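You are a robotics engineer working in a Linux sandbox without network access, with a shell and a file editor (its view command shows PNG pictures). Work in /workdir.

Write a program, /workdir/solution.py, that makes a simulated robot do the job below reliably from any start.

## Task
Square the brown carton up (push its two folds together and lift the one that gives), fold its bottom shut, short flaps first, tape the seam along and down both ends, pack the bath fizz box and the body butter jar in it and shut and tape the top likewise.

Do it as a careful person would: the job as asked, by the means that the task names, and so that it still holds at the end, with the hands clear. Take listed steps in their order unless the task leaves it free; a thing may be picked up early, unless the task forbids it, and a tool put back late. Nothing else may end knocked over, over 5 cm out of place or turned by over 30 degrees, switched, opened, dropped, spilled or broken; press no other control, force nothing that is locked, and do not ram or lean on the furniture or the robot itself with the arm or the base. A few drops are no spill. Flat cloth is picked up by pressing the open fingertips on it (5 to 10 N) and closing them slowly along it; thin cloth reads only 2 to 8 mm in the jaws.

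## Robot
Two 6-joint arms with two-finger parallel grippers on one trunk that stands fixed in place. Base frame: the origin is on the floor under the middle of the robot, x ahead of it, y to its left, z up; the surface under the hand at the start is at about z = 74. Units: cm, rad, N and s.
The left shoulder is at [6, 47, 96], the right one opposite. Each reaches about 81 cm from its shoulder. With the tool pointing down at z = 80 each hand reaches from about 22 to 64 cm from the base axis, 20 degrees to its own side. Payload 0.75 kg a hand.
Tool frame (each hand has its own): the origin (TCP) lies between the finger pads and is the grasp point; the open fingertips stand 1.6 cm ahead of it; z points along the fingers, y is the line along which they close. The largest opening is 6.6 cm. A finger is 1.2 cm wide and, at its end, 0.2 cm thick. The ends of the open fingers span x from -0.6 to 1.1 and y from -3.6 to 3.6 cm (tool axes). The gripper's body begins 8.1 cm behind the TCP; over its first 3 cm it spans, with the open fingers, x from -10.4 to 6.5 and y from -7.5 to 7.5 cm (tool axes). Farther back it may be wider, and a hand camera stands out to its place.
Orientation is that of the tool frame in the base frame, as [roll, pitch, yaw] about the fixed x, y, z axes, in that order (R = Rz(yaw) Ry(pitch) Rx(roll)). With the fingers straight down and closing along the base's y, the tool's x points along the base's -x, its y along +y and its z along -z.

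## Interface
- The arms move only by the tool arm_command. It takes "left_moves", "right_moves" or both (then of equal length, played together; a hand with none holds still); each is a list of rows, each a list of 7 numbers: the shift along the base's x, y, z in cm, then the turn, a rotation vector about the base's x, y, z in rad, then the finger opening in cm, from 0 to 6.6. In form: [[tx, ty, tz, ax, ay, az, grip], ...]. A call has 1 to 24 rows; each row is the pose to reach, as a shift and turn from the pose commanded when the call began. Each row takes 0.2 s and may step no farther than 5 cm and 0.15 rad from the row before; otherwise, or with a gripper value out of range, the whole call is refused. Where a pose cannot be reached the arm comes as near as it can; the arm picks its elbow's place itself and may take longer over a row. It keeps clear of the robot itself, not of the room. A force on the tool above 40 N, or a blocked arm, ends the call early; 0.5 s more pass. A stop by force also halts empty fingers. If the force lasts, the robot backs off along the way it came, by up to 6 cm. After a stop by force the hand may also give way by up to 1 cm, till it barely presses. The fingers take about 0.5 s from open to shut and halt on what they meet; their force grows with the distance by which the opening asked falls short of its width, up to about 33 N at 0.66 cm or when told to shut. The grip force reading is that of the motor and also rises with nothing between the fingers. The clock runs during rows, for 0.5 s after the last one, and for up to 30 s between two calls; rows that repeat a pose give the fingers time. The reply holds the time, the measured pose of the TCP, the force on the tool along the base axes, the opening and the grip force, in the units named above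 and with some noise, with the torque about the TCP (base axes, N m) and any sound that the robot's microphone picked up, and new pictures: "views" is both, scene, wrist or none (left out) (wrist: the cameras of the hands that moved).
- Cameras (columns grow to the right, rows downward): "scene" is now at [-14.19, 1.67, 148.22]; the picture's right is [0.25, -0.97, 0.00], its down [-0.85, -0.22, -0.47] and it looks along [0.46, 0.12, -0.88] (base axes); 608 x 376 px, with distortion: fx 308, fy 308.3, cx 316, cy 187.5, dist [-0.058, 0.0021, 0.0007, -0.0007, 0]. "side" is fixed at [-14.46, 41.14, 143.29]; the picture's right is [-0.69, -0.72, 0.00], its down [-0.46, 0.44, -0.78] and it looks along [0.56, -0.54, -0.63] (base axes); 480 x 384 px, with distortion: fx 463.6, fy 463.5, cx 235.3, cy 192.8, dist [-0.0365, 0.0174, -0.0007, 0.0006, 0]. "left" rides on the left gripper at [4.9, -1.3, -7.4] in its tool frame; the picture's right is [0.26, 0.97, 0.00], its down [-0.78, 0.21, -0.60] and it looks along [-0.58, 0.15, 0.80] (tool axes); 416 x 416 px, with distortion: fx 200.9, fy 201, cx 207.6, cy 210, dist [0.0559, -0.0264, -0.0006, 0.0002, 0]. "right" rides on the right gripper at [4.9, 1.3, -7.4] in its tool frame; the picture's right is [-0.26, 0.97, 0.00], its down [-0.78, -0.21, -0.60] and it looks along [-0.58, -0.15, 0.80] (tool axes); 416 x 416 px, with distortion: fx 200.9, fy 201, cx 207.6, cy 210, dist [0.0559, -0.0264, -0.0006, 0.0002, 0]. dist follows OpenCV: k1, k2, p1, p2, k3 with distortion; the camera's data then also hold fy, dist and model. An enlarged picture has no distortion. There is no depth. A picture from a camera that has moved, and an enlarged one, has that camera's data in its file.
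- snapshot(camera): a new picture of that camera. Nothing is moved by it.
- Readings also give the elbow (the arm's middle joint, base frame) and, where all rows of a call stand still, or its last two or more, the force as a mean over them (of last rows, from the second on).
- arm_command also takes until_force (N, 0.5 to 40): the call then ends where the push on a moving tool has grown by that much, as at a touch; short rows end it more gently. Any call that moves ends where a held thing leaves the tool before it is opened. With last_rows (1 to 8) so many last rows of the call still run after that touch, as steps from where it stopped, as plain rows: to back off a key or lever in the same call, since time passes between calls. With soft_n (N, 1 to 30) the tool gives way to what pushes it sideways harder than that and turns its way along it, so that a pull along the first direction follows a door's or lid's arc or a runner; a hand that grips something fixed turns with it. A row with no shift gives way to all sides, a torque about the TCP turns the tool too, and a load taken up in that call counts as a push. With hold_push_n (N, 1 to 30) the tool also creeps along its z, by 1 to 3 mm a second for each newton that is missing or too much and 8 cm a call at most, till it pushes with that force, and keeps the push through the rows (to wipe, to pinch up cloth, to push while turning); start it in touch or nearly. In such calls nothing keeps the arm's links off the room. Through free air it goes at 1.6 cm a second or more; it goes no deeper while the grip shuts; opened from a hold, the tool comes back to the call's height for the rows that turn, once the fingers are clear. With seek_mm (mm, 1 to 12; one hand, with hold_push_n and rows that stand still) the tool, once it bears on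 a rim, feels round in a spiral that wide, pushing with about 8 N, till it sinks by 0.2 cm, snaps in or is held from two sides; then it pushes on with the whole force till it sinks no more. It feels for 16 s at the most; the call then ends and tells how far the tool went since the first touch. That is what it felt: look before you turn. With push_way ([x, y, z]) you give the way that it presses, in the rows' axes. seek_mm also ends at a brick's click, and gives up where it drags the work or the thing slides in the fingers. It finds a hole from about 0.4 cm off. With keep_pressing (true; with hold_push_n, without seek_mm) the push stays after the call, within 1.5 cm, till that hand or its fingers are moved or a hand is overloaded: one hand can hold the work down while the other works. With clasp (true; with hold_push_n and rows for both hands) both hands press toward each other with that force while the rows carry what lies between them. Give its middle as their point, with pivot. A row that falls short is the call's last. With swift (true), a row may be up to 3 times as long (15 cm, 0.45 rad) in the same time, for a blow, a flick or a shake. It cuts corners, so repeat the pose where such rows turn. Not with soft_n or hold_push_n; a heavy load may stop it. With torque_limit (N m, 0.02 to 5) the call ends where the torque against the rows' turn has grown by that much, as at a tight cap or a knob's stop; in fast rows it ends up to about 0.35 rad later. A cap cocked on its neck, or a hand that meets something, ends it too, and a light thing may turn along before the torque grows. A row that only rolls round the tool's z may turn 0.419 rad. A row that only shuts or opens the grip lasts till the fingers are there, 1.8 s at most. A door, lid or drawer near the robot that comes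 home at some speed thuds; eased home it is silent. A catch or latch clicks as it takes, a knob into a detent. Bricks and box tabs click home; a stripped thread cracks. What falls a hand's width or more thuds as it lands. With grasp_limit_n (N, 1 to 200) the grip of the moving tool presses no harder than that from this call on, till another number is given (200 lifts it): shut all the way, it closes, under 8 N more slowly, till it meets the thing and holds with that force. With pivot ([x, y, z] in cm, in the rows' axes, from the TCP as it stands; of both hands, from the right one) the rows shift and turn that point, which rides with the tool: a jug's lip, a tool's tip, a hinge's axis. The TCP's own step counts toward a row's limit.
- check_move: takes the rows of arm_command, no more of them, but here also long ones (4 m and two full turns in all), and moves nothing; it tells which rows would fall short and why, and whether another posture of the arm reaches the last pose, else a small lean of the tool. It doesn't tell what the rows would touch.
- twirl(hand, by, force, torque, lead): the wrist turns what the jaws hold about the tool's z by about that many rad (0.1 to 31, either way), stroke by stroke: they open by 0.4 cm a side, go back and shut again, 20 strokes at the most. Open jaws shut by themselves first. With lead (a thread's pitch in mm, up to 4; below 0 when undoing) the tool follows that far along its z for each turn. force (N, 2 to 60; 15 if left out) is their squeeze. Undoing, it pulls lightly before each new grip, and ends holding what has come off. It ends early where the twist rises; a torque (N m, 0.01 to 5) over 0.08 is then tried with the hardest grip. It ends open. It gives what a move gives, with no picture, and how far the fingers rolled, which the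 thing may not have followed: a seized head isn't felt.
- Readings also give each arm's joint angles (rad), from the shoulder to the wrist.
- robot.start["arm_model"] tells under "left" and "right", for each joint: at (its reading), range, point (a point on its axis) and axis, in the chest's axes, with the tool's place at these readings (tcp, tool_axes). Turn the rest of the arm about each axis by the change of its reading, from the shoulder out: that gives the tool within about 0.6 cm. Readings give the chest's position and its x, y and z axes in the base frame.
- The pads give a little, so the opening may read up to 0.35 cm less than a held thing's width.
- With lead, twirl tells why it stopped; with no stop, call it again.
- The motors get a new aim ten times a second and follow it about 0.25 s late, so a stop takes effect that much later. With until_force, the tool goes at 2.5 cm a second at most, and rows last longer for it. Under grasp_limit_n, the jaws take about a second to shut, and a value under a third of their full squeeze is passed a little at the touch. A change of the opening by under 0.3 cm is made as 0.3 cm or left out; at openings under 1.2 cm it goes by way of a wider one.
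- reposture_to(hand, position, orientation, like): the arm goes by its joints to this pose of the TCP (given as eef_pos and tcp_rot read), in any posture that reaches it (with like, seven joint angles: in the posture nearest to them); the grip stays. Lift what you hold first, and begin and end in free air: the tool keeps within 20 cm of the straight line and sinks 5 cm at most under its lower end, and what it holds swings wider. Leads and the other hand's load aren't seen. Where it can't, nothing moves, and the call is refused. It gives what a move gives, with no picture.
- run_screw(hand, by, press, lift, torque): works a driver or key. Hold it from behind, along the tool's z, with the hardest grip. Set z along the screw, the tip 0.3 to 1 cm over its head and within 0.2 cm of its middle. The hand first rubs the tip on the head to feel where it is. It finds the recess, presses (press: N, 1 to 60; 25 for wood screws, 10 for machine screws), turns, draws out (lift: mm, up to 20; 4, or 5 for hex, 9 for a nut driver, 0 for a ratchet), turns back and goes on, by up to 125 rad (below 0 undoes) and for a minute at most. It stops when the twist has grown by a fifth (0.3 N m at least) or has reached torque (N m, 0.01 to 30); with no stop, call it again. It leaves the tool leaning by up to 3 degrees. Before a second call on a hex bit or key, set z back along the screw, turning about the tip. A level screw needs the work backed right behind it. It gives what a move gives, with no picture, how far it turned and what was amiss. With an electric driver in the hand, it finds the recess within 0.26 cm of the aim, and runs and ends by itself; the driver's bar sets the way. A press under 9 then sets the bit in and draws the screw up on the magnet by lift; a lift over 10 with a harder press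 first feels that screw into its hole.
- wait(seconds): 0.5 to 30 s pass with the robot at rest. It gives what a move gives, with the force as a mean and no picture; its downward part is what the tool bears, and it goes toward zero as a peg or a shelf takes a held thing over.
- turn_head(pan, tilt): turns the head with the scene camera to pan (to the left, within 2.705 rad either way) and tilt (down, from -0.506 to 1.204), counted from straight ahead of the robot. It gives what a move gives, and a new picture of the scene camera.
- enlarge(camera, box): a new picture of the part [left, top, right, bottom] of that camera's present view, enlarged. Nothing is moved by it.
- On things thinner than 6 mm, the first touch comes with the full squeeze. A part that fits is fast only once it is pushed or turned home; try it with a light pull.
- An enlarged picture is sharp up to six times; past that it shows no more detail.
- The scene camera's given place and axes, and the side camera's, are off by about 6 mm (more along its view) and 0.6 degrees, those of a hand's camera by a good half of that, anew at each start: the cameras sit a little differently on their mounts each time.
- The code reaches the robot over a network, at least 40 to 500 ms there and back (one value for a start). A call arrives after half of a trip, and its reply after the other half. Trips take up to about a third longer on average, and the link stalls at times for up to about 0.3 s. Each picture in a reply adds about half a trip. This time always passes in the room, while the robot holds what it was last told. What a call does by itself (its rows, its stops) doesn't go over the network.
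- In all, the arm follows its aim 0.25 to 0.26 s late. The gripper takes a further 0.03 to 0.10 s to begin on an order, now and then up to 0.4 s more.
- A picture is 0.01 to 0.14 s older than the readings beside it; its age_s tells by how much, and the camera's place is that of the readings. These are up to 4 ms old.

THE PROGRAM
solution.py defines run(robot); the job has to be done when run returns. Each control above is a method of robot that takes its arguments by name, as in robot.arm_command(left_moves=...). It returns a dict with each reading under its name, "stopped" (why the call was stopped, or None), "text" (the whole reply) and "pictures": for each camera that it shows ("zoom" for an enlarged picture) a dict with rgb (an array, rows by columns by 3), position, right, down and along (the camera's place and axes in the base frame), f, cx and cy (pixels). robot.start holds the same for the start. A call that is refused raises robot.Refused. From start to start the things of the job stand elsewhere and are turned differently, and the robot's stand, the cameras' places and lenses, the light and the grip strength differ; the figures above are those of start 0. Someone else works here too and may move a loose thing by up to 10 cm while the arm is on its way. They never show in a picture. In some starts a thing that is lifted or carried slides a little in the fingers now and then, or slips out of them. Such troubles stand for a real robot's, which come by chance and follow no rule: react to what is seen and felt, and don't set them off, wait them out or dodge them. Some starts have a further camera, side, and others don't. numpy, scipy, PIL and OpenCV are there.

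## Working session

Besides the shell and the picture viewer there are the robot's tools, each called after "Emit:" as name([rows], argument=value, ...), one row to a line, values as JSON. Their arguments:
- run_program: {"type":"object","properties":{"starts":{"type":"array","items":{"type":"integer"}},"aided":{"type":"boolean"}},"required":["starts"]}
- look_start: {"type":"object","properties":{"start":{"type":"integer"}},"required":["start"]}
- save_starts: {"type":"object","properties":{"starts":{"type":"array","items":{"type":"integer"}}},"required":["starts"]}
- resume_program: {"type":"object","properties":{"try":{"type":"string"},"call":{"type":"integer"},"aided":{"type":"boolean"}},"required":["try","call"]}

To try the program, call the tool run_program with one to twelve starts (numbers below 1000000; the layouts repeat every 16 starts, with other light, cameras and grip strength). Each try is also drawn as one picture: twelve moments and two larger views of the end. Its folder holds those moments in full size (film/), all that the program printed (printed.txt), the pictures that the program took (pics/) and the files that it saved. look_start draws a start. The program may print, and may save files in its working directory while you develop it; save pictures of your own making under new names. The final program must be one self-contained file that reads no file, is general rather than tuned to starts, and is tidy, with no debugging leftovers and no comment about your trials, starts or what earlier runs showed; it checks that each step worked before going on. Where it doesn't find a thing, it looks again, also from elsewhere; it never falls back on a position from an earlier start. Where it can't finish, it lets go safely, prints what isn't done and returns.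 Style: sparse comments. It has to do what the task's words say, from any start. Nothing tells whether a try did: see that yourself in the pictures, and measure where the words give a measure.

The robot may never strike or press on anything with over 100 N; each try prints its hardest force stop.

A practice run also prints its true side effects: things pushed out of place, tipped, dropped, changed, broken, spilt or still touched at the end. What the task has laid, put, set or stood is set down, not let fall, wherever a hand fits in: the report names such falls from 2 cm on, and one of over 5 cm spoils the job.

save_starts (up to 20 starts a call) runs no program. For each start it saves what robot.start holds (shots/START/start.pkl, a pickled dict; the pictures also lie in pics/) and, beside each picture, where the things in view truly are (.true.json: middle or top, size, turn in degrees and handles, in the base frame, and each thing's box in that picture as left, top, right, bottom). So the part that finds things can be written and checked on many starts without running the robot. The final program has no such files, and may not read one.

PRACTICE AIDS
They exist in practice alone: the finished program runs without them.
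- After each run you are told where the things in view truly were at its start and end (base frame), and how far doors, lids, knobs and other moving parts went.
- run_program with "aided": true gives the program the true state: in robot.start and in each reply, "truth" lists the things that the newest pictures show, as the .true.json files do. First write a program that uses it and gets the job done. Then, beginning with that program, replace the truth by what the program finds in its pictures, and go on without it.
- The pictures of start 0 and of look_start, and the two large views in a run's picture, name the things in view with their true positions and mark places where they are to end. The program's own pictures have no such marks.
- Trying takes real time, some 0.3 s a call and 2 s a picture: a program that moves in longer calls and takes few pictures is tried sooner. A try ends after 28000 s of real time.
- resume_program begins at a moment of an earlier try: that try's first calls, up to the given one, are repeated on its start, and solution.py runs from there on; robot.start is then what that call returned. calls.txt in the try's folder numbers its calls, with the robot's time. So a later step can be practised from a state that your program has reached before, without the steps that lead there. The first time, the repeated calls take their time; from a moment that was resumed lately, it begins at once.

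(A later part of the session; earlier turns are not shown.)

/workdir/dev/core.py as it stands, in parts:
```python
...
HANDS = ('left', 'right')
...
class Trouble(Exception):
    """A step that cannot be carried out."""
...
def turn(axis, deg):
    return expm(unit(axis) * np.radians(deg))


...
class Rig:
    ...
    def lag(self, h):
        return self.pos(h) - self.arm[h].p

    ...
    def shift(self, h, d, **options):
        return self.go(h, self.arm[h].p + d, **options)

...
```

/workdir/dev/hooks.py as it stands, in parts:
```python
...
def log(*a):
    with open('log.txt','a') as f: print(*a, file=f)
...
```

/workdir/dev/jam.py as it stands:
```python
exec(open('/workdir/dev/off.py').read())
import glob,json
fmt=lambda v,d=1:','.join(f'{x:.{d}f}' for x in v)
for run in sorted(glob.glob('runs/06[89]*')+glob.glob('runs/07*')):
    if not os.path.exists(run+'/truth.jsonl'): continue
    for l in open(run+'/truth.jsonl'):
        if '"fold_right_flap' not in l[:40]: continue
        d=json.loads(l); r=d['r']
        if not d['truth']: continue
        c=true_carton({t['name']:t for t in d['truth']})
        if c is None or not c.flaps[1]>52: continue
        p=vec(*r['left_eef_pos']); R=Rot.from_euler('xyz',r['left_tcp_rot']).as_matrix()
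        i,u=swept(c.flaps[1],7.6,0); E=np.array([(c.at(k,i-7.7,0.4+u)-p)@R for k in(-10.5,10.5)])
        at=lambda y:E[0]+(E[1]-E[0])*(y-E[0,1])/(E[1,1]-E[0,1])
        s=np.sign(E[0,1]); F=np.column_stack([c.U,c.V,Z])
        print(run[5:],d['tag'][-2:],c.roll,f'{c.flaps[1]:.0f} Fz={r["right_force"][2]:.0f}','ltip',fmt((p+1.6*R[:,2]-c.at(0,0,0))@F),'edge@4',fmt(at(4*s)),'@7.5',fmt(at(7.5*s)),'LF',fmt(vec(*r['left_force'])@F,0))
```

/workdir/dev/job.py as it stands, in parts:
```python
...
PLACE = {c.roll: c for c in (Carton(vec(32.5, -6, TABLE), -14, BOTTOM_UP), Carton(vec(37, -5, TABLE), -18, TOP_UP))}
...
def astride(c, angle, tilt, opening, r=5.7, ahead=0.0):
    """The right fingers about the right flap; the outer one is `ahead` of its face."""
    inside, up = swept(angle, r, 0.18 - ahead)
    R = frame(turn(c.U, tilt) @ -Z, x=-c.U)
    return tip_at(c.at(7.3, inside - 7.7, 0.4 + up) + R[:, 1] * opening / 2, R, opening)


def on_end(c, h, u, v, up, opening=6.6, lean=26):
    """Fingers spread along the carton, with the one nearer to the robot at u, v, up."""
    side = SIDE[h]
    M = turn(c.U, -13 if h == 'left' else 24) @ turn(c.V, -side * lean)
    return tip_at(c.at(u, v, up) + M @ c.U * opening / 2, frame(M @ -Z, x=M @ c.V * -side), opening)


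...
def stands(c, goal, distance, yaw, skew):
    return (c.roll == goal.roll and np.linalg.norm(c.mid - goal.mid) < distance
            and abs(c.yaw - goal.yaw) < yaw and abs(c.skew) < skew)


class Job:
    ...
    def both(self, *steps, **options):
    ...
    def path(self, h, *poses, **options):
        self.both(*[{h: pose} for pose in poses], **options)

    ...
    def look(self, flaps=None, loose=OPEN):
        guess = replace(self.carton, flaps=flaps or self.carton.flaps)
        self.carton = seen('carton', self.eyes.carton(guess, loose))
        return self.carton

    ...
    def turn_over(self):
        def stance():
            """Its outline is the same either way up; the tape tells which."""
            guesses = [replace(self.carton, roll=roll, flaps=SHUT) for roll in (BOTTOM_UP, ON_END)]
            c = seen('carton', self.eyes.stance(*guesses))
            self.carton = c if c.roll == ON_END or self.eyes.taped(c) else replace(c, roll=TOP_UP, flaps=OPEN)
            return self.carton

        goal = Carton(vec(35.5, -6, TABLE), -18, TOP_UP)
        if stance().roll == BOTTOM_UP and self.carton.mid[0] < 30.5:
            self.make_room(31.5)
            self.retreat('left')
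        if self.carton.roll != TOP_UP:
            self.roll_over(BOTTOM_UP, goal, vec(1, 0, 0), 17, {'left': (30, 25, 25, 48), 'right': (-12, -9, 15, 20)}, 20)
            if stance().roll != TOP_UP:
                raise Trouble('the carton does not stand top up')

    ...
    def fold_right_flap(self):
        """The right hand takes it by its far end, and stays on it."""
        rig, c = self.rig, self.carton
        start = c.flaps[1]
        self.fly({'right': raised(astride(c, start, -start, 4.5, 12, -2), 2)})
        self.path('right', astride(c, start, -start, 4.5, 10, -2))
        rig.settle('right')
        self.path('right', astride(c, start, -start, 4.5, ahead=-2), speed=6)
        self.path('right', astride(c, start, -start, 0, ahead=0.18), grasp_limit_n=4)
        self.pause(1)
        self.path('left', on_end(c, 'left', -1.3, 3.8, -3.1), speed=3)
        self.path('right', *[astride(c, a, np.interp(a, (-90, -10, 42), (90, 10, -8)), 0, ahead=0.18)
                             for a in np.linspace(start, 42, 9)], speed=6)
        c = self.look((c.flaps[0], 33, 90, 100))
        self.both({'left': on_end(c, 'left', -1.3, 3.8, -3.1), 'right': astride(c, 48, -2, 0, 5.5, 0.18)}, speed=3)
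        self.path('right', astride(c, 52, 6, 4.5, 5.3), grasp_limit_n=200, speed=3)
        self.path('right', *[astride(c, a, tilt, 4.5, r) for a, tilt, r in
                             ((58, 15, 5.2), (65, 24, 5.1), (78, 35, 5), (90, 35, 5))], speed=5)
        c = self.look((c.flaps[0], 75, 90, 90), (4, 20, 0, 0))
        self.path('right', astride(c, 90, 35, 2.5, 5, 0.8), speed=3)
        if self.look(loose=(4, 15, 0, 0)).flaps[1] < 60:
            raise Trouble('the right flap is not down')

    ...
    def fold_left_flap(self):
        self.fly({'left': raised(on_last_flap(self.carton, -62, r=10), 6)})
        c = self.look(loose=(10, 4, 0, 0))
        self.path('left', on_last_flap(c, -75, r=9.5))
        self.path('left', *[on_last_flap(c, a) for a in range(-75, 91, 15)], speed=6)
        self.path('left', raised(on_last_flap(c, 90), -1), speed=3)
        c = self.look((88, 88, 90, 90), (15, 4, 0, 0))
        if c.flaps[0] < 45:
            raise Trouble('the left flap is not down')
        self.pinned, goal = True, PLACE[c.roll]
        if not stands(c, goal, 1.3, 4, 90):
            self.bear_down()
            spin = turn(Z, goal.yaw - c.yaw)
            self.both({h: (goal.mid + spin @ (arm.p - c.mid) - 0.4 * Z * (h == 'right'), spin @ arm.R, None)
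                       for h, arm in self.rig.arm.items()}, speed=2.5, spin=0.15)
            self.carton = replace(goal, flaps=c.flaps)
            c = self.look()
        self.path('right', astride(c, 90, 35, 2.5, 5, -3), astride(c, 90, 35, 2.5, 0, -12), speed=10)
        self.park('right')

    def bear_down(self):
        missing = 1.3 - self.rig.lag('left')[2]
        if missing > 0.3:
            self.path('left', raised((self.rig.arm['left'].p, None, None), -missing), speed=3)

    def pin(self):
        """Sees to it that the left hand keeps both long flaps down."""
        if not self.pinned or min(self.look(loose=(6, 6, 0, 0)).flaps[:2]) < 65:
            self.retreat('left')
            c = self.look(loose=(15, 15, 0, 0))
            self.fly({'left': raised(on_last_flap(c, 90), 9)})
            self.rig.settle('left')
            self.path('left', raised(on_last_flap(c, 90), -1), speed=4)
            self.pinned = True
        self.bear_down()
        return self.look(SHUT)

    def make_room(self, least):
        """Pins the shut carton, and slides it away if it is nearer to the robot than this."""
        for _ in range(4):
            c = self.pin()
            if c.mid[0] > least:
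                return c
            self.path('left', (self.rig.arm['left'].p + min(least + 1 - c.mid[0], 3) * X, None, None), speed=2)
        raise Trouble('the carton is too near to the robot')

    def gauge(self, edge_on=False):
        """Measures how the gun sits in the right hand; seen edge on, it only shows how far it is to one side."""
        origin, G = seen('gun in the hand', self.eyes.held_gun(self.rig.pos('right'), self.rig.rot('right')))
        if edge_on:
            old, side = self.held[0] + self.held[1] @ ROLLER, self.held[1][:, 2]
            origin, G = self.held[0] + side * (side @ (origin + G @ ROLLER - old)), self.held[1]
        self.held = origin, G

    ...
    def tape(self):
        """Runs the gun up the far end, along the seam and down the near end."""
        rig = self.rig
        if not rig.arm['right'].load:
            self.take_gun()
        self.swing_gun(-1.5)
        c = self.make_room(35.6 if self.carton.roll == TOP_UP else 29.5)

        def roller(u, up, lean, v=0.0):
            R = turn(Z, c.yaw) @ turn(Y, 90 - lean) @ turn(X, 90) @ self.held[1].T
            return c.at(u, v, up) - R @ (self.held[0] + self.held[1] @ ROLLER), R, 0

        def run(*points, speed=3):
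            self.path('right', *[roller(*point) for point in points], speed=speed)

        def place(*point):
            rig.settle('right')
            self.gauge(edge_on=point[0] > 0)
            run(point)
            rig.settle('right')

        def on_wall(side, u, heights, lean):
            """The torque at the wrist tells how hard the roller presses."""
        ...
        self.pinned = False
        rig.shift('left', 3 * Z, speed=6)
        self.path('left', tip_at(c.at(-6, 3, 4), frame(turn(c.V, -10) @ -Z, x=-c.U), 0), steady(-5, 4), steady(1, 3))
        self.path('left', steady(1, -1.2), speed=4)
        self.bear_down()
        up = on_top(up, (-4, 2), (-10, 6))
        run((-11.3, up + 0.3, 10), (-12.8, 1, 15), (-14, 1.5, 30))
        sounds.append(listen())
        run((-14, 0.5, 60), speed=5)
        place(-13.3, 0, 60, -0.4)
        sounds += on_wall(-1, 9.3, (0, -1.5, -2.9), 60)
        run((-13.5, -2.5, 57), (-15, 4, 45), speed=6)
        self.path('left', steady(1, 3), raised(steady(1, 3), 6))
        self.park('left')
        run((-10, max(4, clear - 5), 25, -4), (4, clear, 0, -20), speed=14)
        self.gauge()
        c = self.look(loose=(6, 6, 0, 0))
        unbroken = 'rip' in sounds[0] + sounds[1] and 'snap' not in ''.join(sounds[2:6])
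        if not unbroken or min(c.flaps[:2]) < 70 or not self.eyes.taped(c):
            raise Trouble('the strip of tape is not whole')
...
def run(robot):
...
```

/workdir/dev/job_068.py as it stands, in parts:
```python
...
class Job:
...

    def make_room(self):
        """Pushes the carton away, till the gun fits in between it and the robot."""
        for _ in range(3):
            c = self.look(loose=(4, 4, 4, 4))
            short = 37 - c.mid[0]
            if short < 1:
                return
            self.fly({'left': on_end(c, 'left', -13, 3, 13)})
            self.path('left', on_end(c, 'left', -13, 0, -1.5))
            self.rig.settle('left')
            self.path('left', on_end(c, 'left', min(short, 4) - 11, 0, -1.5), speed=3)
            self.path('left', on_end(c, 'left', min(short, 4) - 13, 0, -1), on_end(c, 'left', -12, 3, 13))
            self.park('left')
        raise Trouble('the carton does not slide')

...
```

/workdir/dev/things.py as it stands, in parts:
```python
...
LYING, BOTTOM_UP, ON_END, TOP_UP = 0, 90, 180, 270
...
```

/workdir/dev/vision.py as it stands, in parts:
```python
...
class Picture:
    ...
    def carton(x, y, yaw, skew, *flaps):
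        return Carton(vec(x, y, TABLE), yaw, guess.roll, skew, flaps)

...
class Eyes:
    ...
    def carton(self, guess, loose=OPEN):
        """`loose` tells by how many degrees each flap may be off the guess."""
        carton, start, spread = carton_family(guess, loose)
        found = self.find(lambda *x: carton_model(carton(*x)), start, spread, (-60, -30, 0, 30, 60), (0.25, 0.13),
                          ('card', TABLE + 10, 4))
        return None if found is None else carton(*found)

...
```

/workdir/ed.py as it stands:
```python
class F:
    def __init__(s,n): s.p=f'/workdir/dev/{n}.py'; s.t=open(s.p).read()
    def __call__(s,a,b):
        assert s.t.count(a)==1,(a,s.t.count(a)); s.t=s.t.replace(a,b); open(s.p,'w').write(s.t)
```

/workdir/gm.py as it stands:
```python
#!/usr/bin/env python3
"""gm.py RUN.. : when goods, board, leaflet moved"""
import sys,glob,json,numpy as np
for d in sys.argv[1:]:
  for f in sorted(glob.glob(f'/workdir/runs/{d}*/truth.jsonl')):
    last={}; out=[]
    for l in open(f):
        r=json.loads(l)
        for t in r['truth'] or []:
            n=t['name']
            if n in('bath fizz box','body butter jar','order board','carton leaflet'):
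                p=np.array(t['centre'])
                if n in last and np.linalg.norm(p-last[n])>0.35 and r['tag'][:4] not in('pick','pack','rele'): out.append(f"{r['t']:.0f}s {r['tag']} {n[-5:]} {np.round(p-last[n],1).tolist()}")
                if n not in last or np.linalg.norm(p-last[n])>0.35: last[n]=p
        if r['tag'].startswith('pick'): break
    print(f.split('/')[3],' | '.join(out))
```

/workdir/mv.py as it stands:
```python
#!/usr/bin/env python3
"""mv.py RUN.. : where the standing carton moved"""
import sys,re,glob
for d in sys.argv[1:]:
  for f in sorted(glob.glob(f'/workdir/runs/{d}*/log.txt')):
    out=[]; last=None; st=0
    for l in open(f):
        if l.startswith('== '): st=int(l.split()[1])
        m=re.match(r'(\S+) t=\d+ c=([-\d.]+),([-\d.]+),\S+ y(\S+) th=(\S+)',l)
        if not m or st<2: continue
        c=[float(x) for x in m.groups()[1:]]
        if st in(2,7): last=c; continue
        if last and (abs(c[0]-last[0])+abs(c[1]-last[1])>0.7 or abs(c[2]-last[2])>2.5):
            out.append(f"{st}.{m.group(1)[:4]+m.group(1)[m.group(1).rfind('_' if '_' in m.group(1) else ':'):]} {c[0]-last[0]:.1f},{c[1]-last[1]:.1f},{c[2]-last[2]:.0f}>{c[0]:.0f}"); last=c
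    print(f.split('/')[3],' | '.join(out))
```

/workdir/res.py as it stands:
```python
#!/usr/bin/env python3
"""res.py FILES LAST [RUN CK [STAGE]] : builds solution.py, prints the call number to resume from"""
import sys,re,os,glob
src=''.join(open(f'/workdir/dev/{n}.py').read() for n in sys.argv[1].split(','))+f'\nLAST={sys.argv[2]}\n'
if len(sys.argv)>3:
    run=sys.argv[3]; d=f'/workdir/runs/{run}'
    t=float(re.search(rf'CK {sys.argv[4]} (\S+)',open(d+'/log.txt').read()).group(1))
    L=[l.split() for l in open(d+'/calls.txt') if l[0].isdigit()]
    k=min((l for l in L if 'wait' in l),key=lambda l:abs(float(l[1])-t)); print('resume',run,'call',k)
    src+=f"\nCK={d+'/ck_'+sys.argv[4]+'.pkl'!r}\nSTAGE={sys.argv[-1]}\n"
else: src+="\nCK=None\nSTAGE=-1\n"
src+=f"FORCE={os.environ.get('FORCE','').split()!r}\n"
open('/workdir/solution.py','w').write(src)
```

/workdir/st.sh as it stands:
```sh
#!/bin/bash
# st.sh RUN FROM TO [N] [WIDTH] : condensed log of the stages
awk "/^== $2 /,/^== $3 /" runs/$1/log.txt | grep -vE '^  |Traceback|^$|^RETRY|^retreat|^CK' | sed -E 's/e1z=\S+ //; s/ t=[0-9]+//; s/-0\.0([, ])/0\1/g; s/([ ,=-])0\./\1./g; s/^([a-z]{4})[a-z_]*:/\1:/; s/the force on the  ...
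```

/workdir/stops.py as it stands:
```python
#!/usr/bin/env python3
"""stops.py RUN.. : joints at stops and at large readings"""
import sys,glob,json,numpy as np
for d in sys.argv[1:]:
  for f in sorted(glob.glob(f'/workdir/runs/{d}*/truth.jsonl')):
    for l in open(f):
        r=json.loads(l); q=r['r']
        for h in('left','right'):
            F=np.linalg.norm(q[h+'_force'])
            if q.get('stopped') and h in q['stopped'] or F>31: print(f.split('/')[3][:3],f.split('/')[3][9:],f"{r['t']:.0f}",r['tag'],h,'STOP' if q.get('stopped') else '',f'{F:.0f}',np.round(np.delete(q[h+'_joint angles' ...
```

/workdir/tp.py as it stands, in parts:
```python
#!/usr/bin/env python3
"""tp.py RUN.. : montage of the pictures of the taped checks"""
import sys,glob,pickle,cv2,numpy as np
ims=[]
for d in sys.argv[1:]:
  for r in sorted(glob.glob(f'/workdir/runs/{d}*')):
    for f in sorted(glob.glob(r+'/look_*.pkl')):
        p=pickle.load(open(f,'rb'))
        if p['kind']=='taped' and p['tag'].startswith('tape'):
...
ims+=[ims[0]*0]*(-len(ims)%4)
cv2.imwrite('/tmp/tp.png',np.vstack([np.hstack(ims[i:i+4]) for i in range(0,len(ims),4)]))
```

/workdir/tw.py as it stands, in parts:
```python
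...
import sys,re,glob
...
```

```bash
cd /workdir; ./tw.py 075 | cut -c1-900; ./mv.py 075; ./gm.py 075; ./stops.py 075 | grep -vE "squeeze|lift_fold"; python3 dev/jam.py | grep ^075 | cut -c1-50; ./tp.py 075
```

```text
start23 5 12,.5,-4.6/T-.8 12,.9,-1.9/T-.6 12,.9,-2.6/T-.9[r] 11,1.5,1.0/T-.6[r] 11,.9,.9/T-.7[r] 9,.7,1.6 6,1.3,1.6[r] 2,.5,1.6[r] 2,.8,1.7 2,.6,1.7 2,1.0,1.6 -4,.6,1.6[r, r] -9,.6,1.6[r, r] -12,1.4,-1.3/T.9[r] -12,1.4,-1.7/T.9 -12,1.6,-3.6/T.8[r] -12,1.4,-4.0/T1.0 -12,1.6,-5.1/T.9 -12,1.6,-5.2/T1.0 -17,2.4,3.5/T.3[S]
start23 12 12,.4,-4.6/T-.7[r] 12,-.0,-2.8/T-1.0[r, S, r] 12,-.1,.2/T-.9[r] 11,.6,1.1/T-.3[r] 9,.3,1.8 6,.1,1.7[r] 2,.2,1.8[r] 2,.2,1.8 2,.2,1.8 2,.1,1.8 -4,.1,1.8[r, r] -10,.4,1.8[r, r] -12,-.1,-1.5/T.8[r] -12,-.1,-1.7/T.8[r] -12,-.1,-3.7/T.9[r] -12,-.2,-3.8/T.7 -12,-.2,-5.1/T.7[S, r] -12,-.2,-5.4/T.9 -17,1.0,3.4/T.1[S]
start31 5 12,.2,-5.1/T-1.1 12,.3,-2.7/T-1.1[r] 12,.4,.3/T-1.1[r] 9,.5,3.3[r] 8,.5,1.8[r] 6,.6,1.7[r] 2,.5,1.7[r] 1,.1,1.7 1,-.1,1.7 1,.4,1.7 -5,.3,1.7[r, r] -11,-.2,1.2/T.3[r, r] -12,-.2,-1.2/T.7[r] -12,-.0,-1.7/T.9 -12,-.1,-3.2/T.9 -12,-.1,-3.6/T.9[r] -12,-.2,-4.9/T.8 -12,-.3,-5.3/T.9 -18,.6,3.0/T.3[S]
start31 12 12,.3,-5.0/T-.7[r] 12,.1,-3.2/T-1.2[r, S, r] 12,.2,-.2/T-1.1[r] 9,.4,1.7[r] 6,.4,1.7[r] 2,.4,1.7[r] 2,.5,1.7 2,.5,1.7 2,.4,1.7 -4,.3,1.7[r, r] -10,.5,1.7[r, r] -12,-.5,-1.6/T.8[r] -12,-.6,-1.8/T.9 -12,-.7,-3.7/T.8[r] -12,-.8,-4.0/T.9[S, r] -12,-.6,-5.4/T1.0 -18,.1,2.9/T.0[S]
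start33 5 12,.5,-4.7/T-.7 12,.1,-2.7/T-.9[r] 12,-.1,-2.6/T-.6 12,.5,.7/T-.9[r] 12,.5,1.0/T-.5 10,.2,1.8 7,.2,1.8[r] 3,.8,1.7[r] 3,.6,1.8 3,.5,1.8 2,.7,1.7 -3,.9,1.7[r, r] -9,1.2,1.7[r, r] -12,1.3,-1.2/T1.0[r] -12,1.3,-2.8/T.9[r] -12,1.3,-3.0/T.8 -12,1.3,-4.4/T.9[r] -12,1.3,-4.4/T1.1 2,-2.7,5.0[S]
start33 12 12,.3,-4.4/T-.9[r] 12,.2,-2.5/T-1.1[r, S, r] 12,.5,1.1/T-1.0[r] 9,.3,1.8[r] 6,.1,1.8[r] 2,-.1,1.8[r] 2,-.1,1.8 2,-.1,1.8 2,-.1,1.8 -4,.6,1.8[r, r] -10,.7,1.8[r, r] -12,.8,-1.5/T.8[r] -12,.8,-1.7/T.9[r] -12,.7,-3.5/T.9[r] -12,.6,-3.9/T.8 -12,.7,-5.2/T1.0[S, r] -17,1.0,2.8/T.1[S]
start34 5 12,.3,-4.6/T-.7 12,.3,-2.3/T-.9[r] 12,.3,-2.3/T-.8 12,.5,-.2/T-1.0[r] 10,.7,2.0[r] 7,.8,2.0[r] 3,.8,1.9[r] 3,.7,1.9 3,.8,1.9 3,1.1,2.0 -3,1.1,1.9[r, r] -9,1.3,1.9[r, r] -12,.3,.9/T.6 -12,.3,.9/T.6 -12,.5,1.1/T-.2 -11,.6,1.1/T-.7 2,-25.3,3.6[S] RETRY 12,.1,-4.6/T-.6 12,.2,-2.1/T-.8[r] 12,.1,-2.3/T-.6 12,.8,1.2/T-.7[r] 12,.5,.9/T-.8 9,1.0,2.0 7,1.0,2.0[r] 3,1.0,1.9[r] 3,.5,2.0 3,.5,2.0 3,1.3,2.0 -3,.8,1.9[r, r] -9,1.2,2.0[r, r] -12,-.1,.9/T.6 -12,-.0,.9/T.7 -12,-.1,1.0/T-.1 -11,-.4,1.4/T-.7 -2,-27.9,4.2[S] RETRY 12,-.4,-4.7/T-.7 12,.1,-2.4/T-1.0[r] 12,.2,-.1/T-1.0[r] 10,.5,2.0[r] 7,.3,2.0[r] 3,.5,2.0[r] 3,.1,2.0 3,.1,2.0 3,.8,1.9 -3,.8,2.0[r, r] -9,.8,1.9[r, r] -12,-1.2,-1.8/T.9[r] -12,-1.1,-1.9/T.9 -12,-1.7,-3.8/T1.3 -12,-2.0,-5.1/T1.3 3,-23.3,2.8[S]
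start34 12 12,.6,-4.4/T-.8[r] 12,.9,-1.9/T-.8[r, S, r] 12,.6,-2.2/T-.8 12,1.0,1.4/T-.6[r] 12,.7,1.4/T-.9[r] 9,.6,1.9 7,.4,1.8[r] 3,.2,1.9[r] 3,.2,1.9 3,.2,1.8 2,.6,1.9 -4,.9,1.9[r] -10,1.2,1.8[r, r] -12,.0,-2.6/T.9[r] -12,.0,-2.9/T.9 -12,-.2,-4.8/T1.0[r, S, r] -12,-.2,-6.4/T1.0[r] -17,.2,1.9/T.2[S]
075_start23 3.fold_flaps:8 0.3,0.7,1>33 | 3.fold_flaps:10 0.2,1.1,-6>33 | 3.fold_flap:11 0.3,0.8,2>33 | 3.fold_flap:14 0.4,1.0,3>34 | 3.fold_flap:19 0.3,0.8,5>34 | 4.fold_flap:13 -0.4,-3.6,-1>34 | 5.tape:54 -0.6,-0.5,-1>33 | 5.tape:61 0.1,0.6,0>33 | 5.tape:69 0.4,-0.6,2>33 | 8.shov:17 1.7,0.3,1>37 | 9.pack:22 0.3,0.9,3>37 | 9.pack:24 0.3,0.6,3>37 | 10.shov:17 -0.8,-1.6,-6>36 | 10.fold_flap:11 0.6,0.3,-1>37 | 10.fold_flap:15 0.4,0.6,3>38
075_start31 3.spla:16 -0.3,-0.4,2>32 | 3.fold_flaps:8 -0.8,0.2,0>32 | 3.fold_flaps:10 1.4,0.3,-5>33 | 3.fold_flap:11 -0.2,1.0,2>33 | 3.fold_flap:14 0.2,1.0,1>33 | 3.fold_flap:19 0.1,0.2,4>33 | 4.fold_flap:13 -0.2,-1.9,0>33 | 5.tape:60 0.2,0.5,0>33 | 5.tape:69 0.4,-0.4,2>33 | 8.shov:17 1.4,0.7,0>37 | 8.rele:2 -0.4,-0.3,1>36 | 9.rele:2 0.4,0.6,1>37 | 10.fold_flaps:8 -0.5,0.3,1>36 | 10.fold_flap:14 0.3,0.5,1>36 | 10.fold_flap:15 -0.1,0.6,3>36 | 10.fold_flaps:5 0.1,0.4,3>36 | 11.fold_flap:13 0.6,-1.9,-8>37
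075_start33 3.fold_flaps:10 0.5,0.0,-6>33 | 3.fold_flap:11 0.6,0.7,2>33 | 3.fold_flap:14 0.3,0.5,1>34 | 3.fold_flap:15 0.2,0.4,3>34 | 3.fold_flap:19 0.1,0.7,3>34 | 4.fold_flap:13 -0.9,-2.1,-3>33 | 5.tape:62 -0.5,-0.7,0>33 | 5.tape:71 0.4,0.6,1>33 | 8.shov:17 2.2,0.7,-1>36 | 9.pack:22 0.8,-0.7,0>37 | 10.fold_flap:14 0.8,0.5,3>38 | 10.fold_flap:19 0.3,0.7,4>38 | 11.fold_flap:13 -0.6,-0.3,-2>38
075_start34 3.fold_flaps:10 0.9,0.4,-1>33 | 3.fold_flap:11 0.5,1.6,8>34 | 3.fold_flap:14 0.4,1.6,5>34 | 3.fold_flap:15 -0.2,0.9,6>34 | 3.fold_flap:19 0.9,1.0,7>35 | 3.fold_flaps:5 -1.1,-0.1,9>34 | 4.fold_flap:13 -1.0,-4.7,-27>33 | 5.tape:69 0.7,-0.5,3>33 | 5.tape:69 0.9,0.3,2>34 | 5.tape:71 -0.5,0.5,2>34 | 5.tape:62 0.0,-1.0,0>34 | 5.tape:69 0.9,0.2,2>35 | 5.tape:69 0.5,0.2,1>35 | 5.tape:69 1.3,0.3,6>36 | 5.tape:70 0.4,0.0,3>37 | 5.tape:71 -1.2,0.4,0>36 | 5.tape:62 0.3,-0.8,0>36 | 5.tape:71 0.1,0.8,2>36 | 8.shov:17 6.5,-1.3,-1>36 | 9.pick:14 0.5,-0.9,-7>37 | 9.pack:22 0.7,-0.5,-2>38 | 10.shov:17 -1.1,1.6,9>37 | 10.fold_flaps:10 0.6,0.2,-2>37 | 10.fold_flap:11 0.4,1.1,6>38 | 10.fold_flap:14 0.1,0.6,4>38 | 10.fold_flap:15 0.1,0.7,3>38 | 10.fold_flap:19 0.0,0.7,4>38 | 11.fold_flap:13 -0.1,-2.9,-13>38 | 12.tape:69 0.3,-0.5,-1>38
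075_start23 
075_start31 
075_start33 
075_start34 
075 34 61 touch_down:7 right  34 [0.07, 0.35, 2.43, -2.23, -0.49, 0.85]
075 34 252 fold_right_flap:19 right  39 [0.7, 0.5, 1.39, 0.61, 0.92, 0.33]
075 34 373 tape:69 right  33 [1.91, 0.09, 2.09, -1.48, 1.08, 0.84]
075 34 499 tape:52 right  33 [0.52, 0.85, 0.6, 0.96, 1.36, -1.31]
075 34 653 splay:16 right  33 [0.89, 0.08, 2.32, 0.41, 0.37, 2.39]
075_start23 16 90 77 Fz=12 ltip 2.1,3.3,-0.9 edge@
075_start23 19 90 90 Fz=7 ltip 2.2,2.5,-0.9 edge@4
075_start23 16 270 80 Fz=9 ltip 2.2,3.5,-0.8 edge@
075_start23 19 270 90 Fz=10 ltip 2.3,3.1,-0.8 edge
075_start31 16 90 77 Fz=10 ltip 2.5,3.4,-0.8 edge@
075_start31 19 90 90 Fz=7 ltip 2.6,2.9,-0.9 edge@4
075_start31 16 270 76 Fz=10 ltip 2.4,2.9,-1.0 edge
075_start31 19 270 90 Fz=9 ltip 2.5,2.5,-1.0 edge@
075_start33 16 90 86 Fz=11 ltip 2.2,3.4,-1.1 edge@
075_start33 19 90 90 Fz=11 ltip 2.3,2.3,-1.1 edge@
075_start33 16 270 83 Fz=10 ltip 2.0,3.5,-1.0 edge
075_start33 19 270 90 Fz=13 ltip 2.2,2.9,-1.0 edge
075_start34 19 90 76 Fz=18 ltip 3.0,1.8,-1.7 edge@
075_start34 16 270 81 Fz=10 ltip 2.4,2.8,-1.1 edge
075_start34 19 270 90 Fz=16 ltip 2.7,1.9,-1.1 edge
```

View /tmp/tp.png

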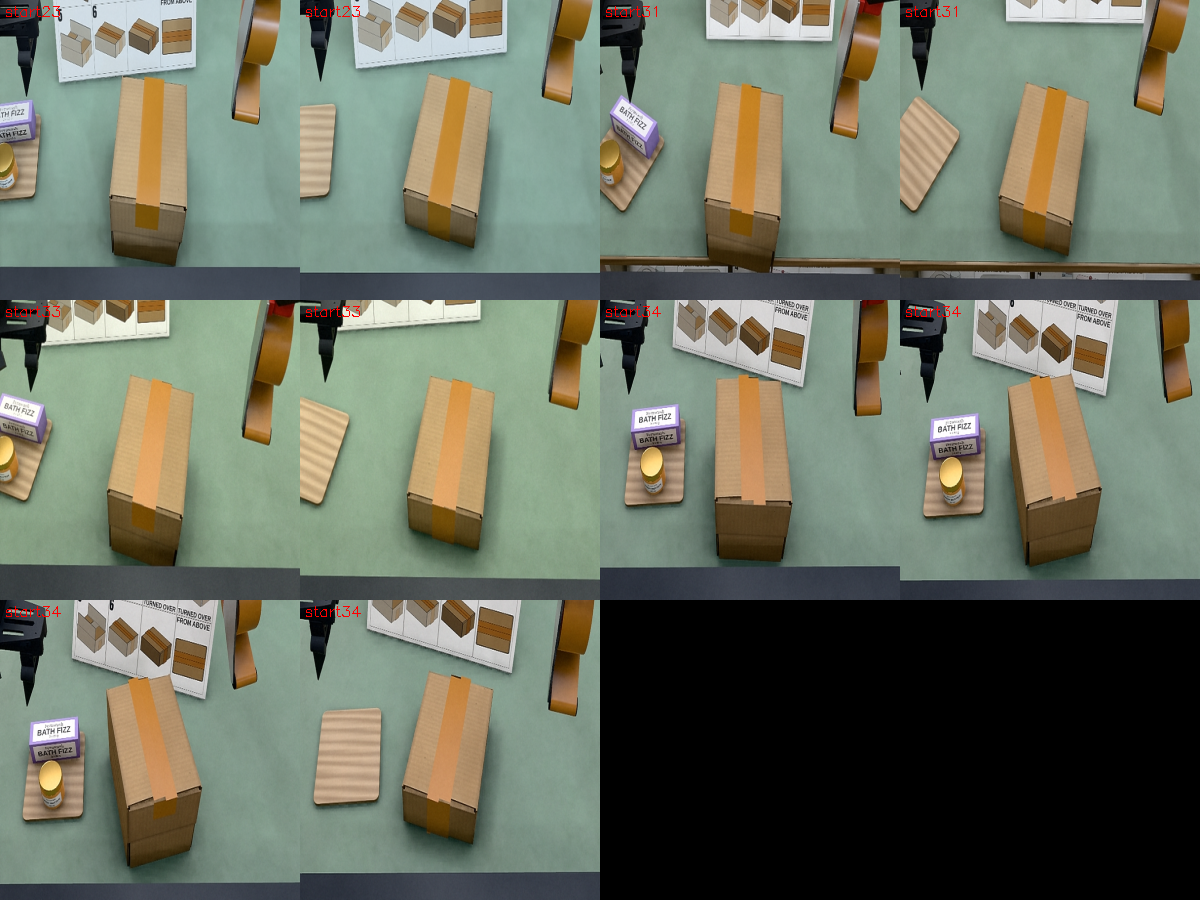

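```bash
cd /workdir && ./st.sh 075_start34 3 4 60 200 | sed -n 14,42p | grep -v SEE; ./st.sh 075_start34 5 6 52 200 | sed -E 's/F\[[^]]*\]//; s/o=2\S+//; s/ F=\S+//' | sed -n '15,21p;36,52p'
```

```text
fold:6 c=32.2,-6.1 y-14 F[-52 -50 0 1] | l -9.8,.0,1.5 e=.1,.0,-.2 F=-1,3,-2 | r 13.4,-.4,5.7 e=.1,0,-.1 F=-6,-2,-6 
fold:7 c=32.4,-6.1 y-14 F[-51 -49 0 1] | l -8.2,-.1,1.3 e=-.1,-.1,-.1 F=-4,14,-1 
fold:8 c=32.3,-5.9 y-12 th=86 F[-51 -49 75 1] | r 8.6,.4,1.7 e=0,.8,3.2 F=-4,-1,27 
fold:9 c=32.5,-5.9,86.1 y-12 th=87 F[-51 -49 77 1] | l -9.0,.2,7.4 e=0,0,.0 F=-0,-1,-7 
fold:10 c=33.1,-5.8 y-15 th=92 F[-51 -49 105 85] | l -2.6,1.8,2.1 e=-.3,-.4,.4 F=-1,-5,8 
fold:12 c=33.0,-5.9 y-15 th=92 F[-51 -49 106 99] | l .7,2.8,-.4 e=.0,-.1,.2 F=-7,12,2 
fold:14 c=33.0,-5.9 y-15 th=92 F[-51 -49 107 101] | l 1.8,2.7,-1.4 e=.1,-.1,.3 F=-7,12,2 
fold:15 c=33.0,-5.9 y-15 th=92 F[-51 -49 89 101] | r 11.6,-7.4,9.0 e=-.1,-.1,.1 F=14,8,1 
fold:16 c=33.0,-5.9 y-15 th=92 F[-51 -49 89 101] | r 7.3,-16.4,11.7 e=-.1,0,.8 F=10,4,2 
fold:4 c=33.0,-5.9 y-15 th=92 F[-51 -49 89 101] | r 7.4,-16.6,10.9 e=-.1,0,.7 F=10,3,1 
fold:5 c=33.0,-5.9 y-15 th=92 F[-51 -49 89 101] | r 7.4,-15.1,6.9 e=-.1,0,.0 F=2,-2,5 
fold:6 c=33.0,-5.9 y-15 th=92 F[-51 -49 89 101] | r 7.5,-15.1,6.7 e=0,0,-.1 F=-8,-2,0 
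fold:7 c=33.0,-5.9 y-15 th=92 F[-51 -49 89 101] | r 7.6,-11.7,4.1 e=.2,0,.0 F=-7,-6,1 
fold:8 c=33.0,-5.9 y-15 th=92 F[-51 -51 89 101] | r 7.8,-11.7,4.0 e=.3,.0,0 F=0,0,2 o=1.8/0 
fold:10 c=33.0,-6.0 y-15 th=92 F[-51 -56 88 99] | l 1.9,4.2,-1.2 e=.1,-.2,.5 F=6,-16,-0 
fold:11 c=33.6,-4.2 y-7 th=88 F[-51 22 86 96] | r 6.5,-6.3,5.2 e=0,.1,.6 F=-10,-12,4 o=.8/6 
fold:14 c=34.0,-2.6 y-2 F[-51 31 84 96] | l 2.3,2.7,-1.1 e=.4,.1,.6 F=10,-12,-0 | r 6.7,-5.4,4.7 e=-.1,.3,.6 F=-13,-13,6 o=1.5/5 
fold:15 c=33.8,-1.7 y4 th=87 F[-51 20 84 95] | r 7.0,-5.3,4.2 e=.3,-.3,.1 F=14,14,3 
fold:16 c=33.8,-1.5 y4 th=87 F[-51 46 84 95] | r 7.1,-4.3,4.4 e=.3,.4,2.5 F=-1,-2,24 
fold:19 c=34.7,-.7,85.8 y11 F[-51 76 90 95] | r 7.3,-4.3,2.6 e=1.4,-1.1,2.1 F=-15,-30,18 
fold:5 c=33.6,-.8 y20 th=88 F[-51 90 90 90] | l 1.7,5.1,10.6 e=-.2,-.1,.2 F=0,0,-8 
== 4 fold_left_flap
swin:4 c=32.7,-5.4 y-6 th=87  | r 10.2,-37.6,17.9 e=0,.1,.3  | roller 9.9,-51.2,5.0 d=1.4,-.8,.9 lean=11 T=.40 f=11,3,2 
SEE carton pin:2 33,-5,-6,0,87,90,90,90 err .2,.2,-.1,-2.6 F0,0,0,nan
SEE carton pin:10 33,-5,-6,0,90,90,90,90 err .3,.1,-.5,-2.6 F3,1,0,nan
tape:49 c=32.7,-5.4 y-6 th=87  | r 14.5,-22.6,23.9 e=0,0,0  | roller 13.3,-24.9,4.9 d=1.3,-.9,-.3 lean=7 T=.35 f=-12,-3,-11 
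SEE held_gun tape:50  err -.2,.3,0 grip -.3,-.1,.1 rot -0,-2,3
tape:51 c=32.7,-5.4 y-6 th=87  | r 17.0,1.4,13.9 e=.0,.1,-.3  | roller 15.1,.4,-5.0 d=.4,.3,.1 lean=5 T=.38 f=-15,-12,-8 
tape:52 c=32.7,-5.4 y-6 th=87  | r 17.0,1.3,13.9 e=0,.0,-.3  | roller 14.9,.3,-5.0 d=.3,.3,.1 lean=4 T=-.08 f=0,2,-7 
tape:64 c=32.6,-6.1 y-6 th=87  | r -1.2,1.5,20.8 e=-.1,-.3,1.6  | roller -3.2,1.1,1.9 d=.3,0,.1 lean=5 T=.24 f=9,11,6  heard=rip, rip
tape:64 c=32.6,-6.1 y-6 th=87  | r -8.4,1.4,20.6 e=0,-.5,1.5  | roller -9.2,1.3,1.9 d=.3,.0,.5 lean=9 T=.18 f=6,10,6  heard=rip, rip
tape:65 c=32.6,-6.1 y-6 th=87  | r -20.4,1.8,19.1 e=0,-.1,-.3  | roller -15.4,1.6,2.1 d=-1.5,.9,.9 lean=30 T=.40 f=2,0,-1 
tape:67 c=32.6,-6.1 y-6 th=87  | r -28.5,2.0,12.6 e=0,-.1,-.1  | roller -16.6,2.2,.4 d=-2.7,1.4,.1 lean=59 T=.61 f=7,-10,-5 
tape:68 c=32.6,-6.1 y-6 th=87  | r -28.5,2.1,12.7 e=0,.0,.0  | roller -16.4,2.6,.7 d=-2.6,1.5,.2 lean=59 T=.27 f=-0,-3,-1 
SEE held_gun tape:68  err -.1,.3,-.4 grip 1.7,.2,1.3 rot -0,1,-1
tape:68 c=32.6,-6.1 y-6 th=87  | r -25.8,.7,11.2 e=.0,0,-.4  | roller -13.0,.0,.1 d=0,-.4,.4 lean=63 T=.57 f=-6,11,-6 
tape:68 c=32.6,-6.1 y-6 th=87  | r -25.7,.6,12.0 e=.1,-.1,.4  | roller -12.8,.1,.9 d=.2,-.4,.6 lean=63 T=.40 f=-0,1,-12 
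tape:69 c=33.3,-6.0 y-4 th=87  | r -23.8,1.2,12.7 e=-1.3,.3,1.1  | roller -11.7,.3,.9 d=-.4,-1.2,.1 lean=61 T=.55 f=-16,9,-0 
tape:69 c=33.5,-6.0 y-4 th=87  | r -23.5,1.4,12.9 e=-1.6,.4,1.3  | roller -11.7,.3,.9 d=-.7,-1.5,-.2 lean=59 T=.62 f=-19,9,2 
tape:69 c=34.2,-5.7 y-2 th=87  | r -24.2,2.4,11.9 e=-2.4,1.0,1.7  | roller -11.5,.5,1.1 d=-.2,-2.4,.6 lean=64 T=-.18 f=-21,4,15 
tape:69 c=34.8,-5.6 y0 th=88  | r -24.4,3.4,11.1 e=-2.9,1.3,2.3  | roller -11.4,.6,1.1 d=-.3,-3.1,1.0 lean=67 T=-.66 f=-25,4,20 
tape:70 c=34.8,-5.7 y0 th=88  | r -26.0,2.9,18.9 e=.0,-.2,.4  | roller -16.7,-.1,4.8 d=.1,-2.1,.5 lean=47 T=.27 f=-1,1,-12 
tape:71 c=33.7,-5.2 y0 th=88  | l 1.1,5.3,9.0 e=.2,.2,0 | roller -15.6,-.5,4.8 d=.1,-2.1,.6 lean=47 T=.34 f=-0,1,-11 
tape:72 c=33.7,-5.3 y0 th=88  | l -5.7,25.3,16.0 e=-.1,0,.4 | roller -15.6,-.5,4.8 d=.1,-2.1,.6 lean=47 T=.28 f=-1,1,-12 
tape:73 c=33.7,-5.3 y0 th=88  | r 4.5,-20.7,22.1 e=-.1,.0,.0  | roller 2.1,-25.3,3.6 d=1.2,-5.0,-1.6 lean=3 T=-.07 f=-10,-3,-11  heard=snap
SEE held_gun tape:74  err 0,0,-.3 grip -.5,-.1,.3 rot -0,-10,3
```

```bash
cd /workdir && python3 - <<'E'
import re,glob
for f in sorted(glob.glob('runs/06[89]*/log.txt')+glob.glob('runs/07*/log.txt')):
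    L=[m for m in (re.search(r'\| r \S+ e=(\S+) .*roller (\S+) d=\S+ lean=(\S+) T=(\S+)',l) for l in open(f)) if m]
    V=[(float(m[1].split(',')[2]),*map(float,m[2].split(',')),float(m[3])) for m in L]
    o=[f'{a[3]:.1f}>{b[3]:.1f}(e{b[0]:.1f})' for a,b in zip(V,V[1:]) if a[4]>50 and b[4]>50 and a[1]<-12.35<b[1]<-11]
    print(f[5:8],f[14:16],*o,end=' | ')
E
```

```text
068 16 0.2>-1.7(e0.2) -0.5>-1.9(e0.2) | 068 19 0.2>-1.0(e-0.0) -0.1>-0.4(e0.3) | 068 21 -0.1>-1.6(e0.2) | 068 22 -0.6>-2.5(e0.0) | 068 26 -0.3>-1.1(e0.3) -0.1>-1.2(e0.1) | 068 28 -1.4>-2.9(e0.2) -1.3>-2.4(e0.3) | 069 18 0.0>-1.6(e-0.1) | 069 20 0.3>-0.3(e0.7) | 069 22 -0.6>-2.4(e0.1) | 069 23 | 069 24 | 069 27 -1.0>-0.9(e0.1) -1.3>-2.5(e0.1) -0.9>-2.3(e0.0) | 069 29 -1.4>-2.4(e0.1) | 069 30 -0.6>-1.7(e0.4) -0.3>-1.2(e0.4) | 070 22 -1.4>-2.7(e0.4) | 071 24 -0.8>-0.9(e-0.2) 0.2>-1.4(e0.1) | 072 18 | 074 31 -0.4>-1.6(e0.1) -0.7>-2.0(e-0.2) | 074 32 -0.8>-2.1(e0.3) -0.8>-1.8(e0.4) | 075 23 -0.5>-1.3(e0.2) -0.1>-1.5(e0.0) | 075 31 -0.6>-1.2(e0.1) -0.4>-1.6(e0.2) | 075 33 0.2>-1.2(e0.3) 0.0>-1.5(e0.2) | 075 34 0.9>0.9(e1.1) 0.9>0.9(e1.0) 0.7>-1.8(e0.3) -1.3>-2.6(e0.4) | 
```

```bash
cd /workdir && cp dev/job.py dev/job_075.py && python3 - <<'E'
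from ed import F
rep=F('job')
rep("""        place(-13.3, 0, 60, -0.4)
        sounds += on_wall(-1, 9.3, (0, -1.5, -2.9), 60)
""","""        for first in (-0.5, -1.6):
            place(-13.3, first, 60, -0.4)
            run((-9.3, first, 60, -0.6))
            if rig.lag('right')[2] < 0.75:
                break
            run((-14, first, 60))
        sounds += on_wall(-1, 9.3, np.linspace(first, -2.9, 3), 60)
""")
rep("run((-14, 0.5, 60), speed=5)","run((-14, 0.2, 60), speed=5)")
rep("""        self.path('right', *[astride(c, a, np.interp(a, (-90, -10, 42), (90, 10, -8)), 0, ahead=0.18)
                             for a in np.linspace(start, 42, 9)], speed=6)
""","""        self.path('right', *[astride(c, a, np.interp(a, (-90, -10, 42), (90, 10, -8)), 0,
                                     np.interp(a, (-25, 5), (5.7, 4.8)), 0.18) for a in np.linspace(start, 42, 9)], speed=6)
""")
rep("""        self.both({'left': on_end(c, 'left', -1.3, 3.8, -3.1), 'right': astride(c, 48, -2, 0, 5.5, 0.18)}, speed=3)
        self.path('right', astride(c, 52, 6, 4.5, 5.3), grasp_limit_n=200, speed=3)
        self.path('right', *[astride(c, a, tilt, 4.5, r) for a, tilt, r in
                             ((58, 15, 5.2), (65, 24, 5.1), (78, 35, 5), (90, 35, 5))], speed=5)
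""","""        self.both({'left': on_end(c, 'left', -1.3, 3.6, -3.1), 'right': astride(c, 44, -6, 0, 4.8, 0.18)}, speed=3)
        way = ((46, -4, 1.8), (49, 0, 2.4), (52, 4, 3), (55, 9, 3.6), (58, 15, 4.2), (65, 24, 4.5), (78, 35, 4.5), (90, 35, 4.5))
        self.path('right', *[astride(c, *point, 4.9) for point in way], grasp_limit_n=200, speed=5)
""")
rep("""        self.pinned, goal = True, PLACE[c.roll]
        if not stands(c, goal, 1.3, 4, 90):
            self.bear_down()
            spin = turn(Z, goal.yaw - c.yaw)
            self.both({h: (goal.mid + spin @ (arm.p - c.mid) - 0.4 * Z * (h == 'right'), spin @ arm.R, None)
                       for h, arm in self.rig.arm.items()}, speed=2.5, spin=0.15)
            self.carton = replace(goal, flaps=c.flaps)
            c = self.look()
""","""        self.pinned = True
        self.bear_down()
        self.rig.shift('right', -0.4 * Z)
        for _ in range(2):
            if not stands(c, PLACE[c.roll], 1.3, 5, 90):
                self.slide(*HANDS)
                c = self.look()
""")
rep("""    def bear_down(self):
""","""    def slide(self, *hands):
        \"\"\"Brings the shut carton to its place under the hands that press on it.\"\"\"
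        c, goal, arm = self.carton, PLACE[self.carton.roll], self.rig.arm
        spin = turn(Z, goal.yaw - c.yaw)
        self.both({h: (goal.mid + spin @ (arm[h].p - c.mid), spin @ arm[h].R, None) for h in hands}, speed=2.5, spin=0.15)
        self.carton = replace(goal, flaps=c.flaps)

    def bear_down(self):
""")
i=rep.t.index("    def make_room(self"); j=rep.t.index("    def gauge(")
rep(rep.t[i:j],'''    def make_room(self):
        """Pins the shut carton, and slides it back if it has strayed or is too near to the robot."""
        for tries_left in (2, 1, 0):
            c = self.pin()
            goal = PLACE[c.roll]
            if c.mid[0] > goal.mid[0] - 1.4 and (stands(c, goal, 3, 9, 90) or not tries_left):
                return c
            self.slide('left')
            self.pinned = abs(self.look().yaw - goal.yaw) < 8
        raise Trouble('the carton is too near to the robot')

''')
rep("self.make_room(35.6 if self.carton.roll == TOP_UP else 29.5)","self.make_room()")
rep("self.make_room(31.5)","self.make_room()")
E
./res.py core,things,stub,job,hooks 99; JIT=2,2,7 python3 dev/mock.py 3 | tail -3; ./res.py core,things,vision,job,hooks 7 069_start18 8 6
```

```text
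calls 415 clock 769
left qmin [ 0.46 -0.09  0.67 -2.36 -1.45 -1.35] qmax [1.38 1.05 2.31 1.17 1.6  2.99]
right qmin [-0.39 -0.41  1.09 -2.83 -1.66 -2.79] qmax [2.   0.83 2.76 1.96 1.66 3.  ]
resume 069_start18 call ['281', '479.4', 's', 'wait']
```

Emit:
resume_program(try="069_start18", call=281, aided=true)

```text
start 18: the program ran to its end; ended at 648 s after 112 calls; force stops 0; side effects: none; picture: runs/076_start18/film.png
truly, at the start (base frame, cm): brown carton middle [33.7, -7.3, 74.2], turned -97.0 degrees; bath fizz box middle [45.5, 19.2, 77.4], turned -84.0 degrees; brown carton inside top [30.0, -6.8, 81.8], turned -97.0 degrees; body butter jar middle [36.4, 18.8, 77.6], turned -87.0 degrees; brown carton left wall middle [34.1, -4.3, 74.8], turned to 2.0 degrees (shut 90.0, open 0.0); brown carton back wall middle [31.8, -22.2, 75.1], turned to 178.0 degrees (shut 90.0, open 0.0); brown carton front bottom flap middle [25.6, -6.3, 74.2], turned to 0.0 degrees (shut 90.0, open 0.0); brown carton left bottom flap middle [26.4, -3.3, 74.8], turned to 0.0 degrees (shut 90.0, open 0.0); brown carton front top flap middle [41.8, -8.3, 74.2], turned to 0.0 degrees (shut 90.0, open 0.0); brown carton left top flap middle [41.7, -5.3, 74.8], turned to 0.0 degrees (shut 90.0, open 0.0); brown carton back bottom flap middle [23.8, -21.1, 75.1], turned to 0.0 degrees (shut 90.0, open 0.0); brown carton back top flap middle [39.9, -23.2, 75.1], turned to 0.0 degrees (shut 90.0, open 0.0); order board middle [40.7, 19.0, 74.4], turned -87.0 degrees; carton leaflet middle [72.0, -5.1, 87.3], turned -105.0 degrees; red tape gun middle [41.0, -48.0, 76.9], turned 10.0 degrees
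truly, at the end (base frame, cm): brown carton middle [35.2, 2.3, 78.5], turned -17.0 degrees; bath fizz box middle [45.5, 19.2, 77.4], turned -84.0 degrees; brown carton inside top [32.9, -5.0, 74.8], turned -17.0 degrees; body butter jar middle [36.2, 18.0, 77.6], turned -88.0 degrees; brown carton back top flap middle [30.1, -12.1, 86.6], turned to 1.0 degrees (shut 90.0, open 0.0); brown carton front top flap middle [35.2, 2.3, 86.6], turned to 0.2 degrees (shut 90.0, open 0.0); brown carton left top flap middle [22.4, -1.8, 86.2], turned to 0.2 degrees (shut 90.0, open 0.0); brown carton right top flap middle [42.8, -8.0, 86.2], turned to 0.7 degrees (shut 90.0, open 0.0); brown carton back wall middle [30.1, -12.2, 78.5], turned to 87.6 degrees (shut 90.0, open 0.0); order board middle [40.7, 19.0, 74.4], turned -87.0 degrees; brown carton left wall middle [22.4, -1.8, 78.5], turned to 92.4 degrees (shut 90.0, open 0.0); red tape gun middle [40.0, -47.9, 76.9], turned 15.0 degrees; brown carton right wall middle [42.8, -8.1, 78.5], turned to 92.4 degrees (shut 90.0, open 0.0); brown carton back bottom flap middle [31.2, -8.5, 74.2], turned to 90.2 degrees (shut 90.0, open 0.0); brown carton front bottom flap middle [34.1, -1.3, 74.2], turned to 90.2 degrees (shut 90.0, open 0.0); brown carton left bottom flap middle [26.0, -3.1, 74.6], turned to 89.8 degrees (shut 90.0, open 0.0)
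truly, parts that move: brown carton left wall turns from 90 (shut) to 0 (open) degrees: 2 at the start, 2 to 92.4 on the way, 92.4 at the end; brown carton back wall turns from 90 (shut) to 0 (open) degrees: 178 at the start, 87.6 to 178 on the way, 87.6 at the end; brown carton front bottom flap turns from 90 (shut) to 0 (open) degrees: 0 at the start, 0 to 90.3 on the way, 90.2 at the end; brown carton left bottom flap turns from 90 (shut) to 0 (open) degrees: 0 at the start, 0 to 90 on the way, 89.8 at the end; brown carton front top flap turns from 90 (shut) to 0 (open) degrees: 0 at the start, -1.4 to 0.2 on the way, 0.2 at the end; brown carton left top flap turns from 90 (shut) to 0 (open) degrees: 0 at the start, 0 to 0.2 on the way, 0.2 at the end; brown carton back bottom flap turns from 90 (shut) to 0 (open) degrees: 0 at the start, 0 to 90.3 on the way, 90.2 at the end; brown carton back top flap turns from 90 (shut) to 0 (open) degrees: 0 at the start, 0 to 8.5 on the way, 1 at the end
retry t=590 turn_over the carton does not stand top up
done
```

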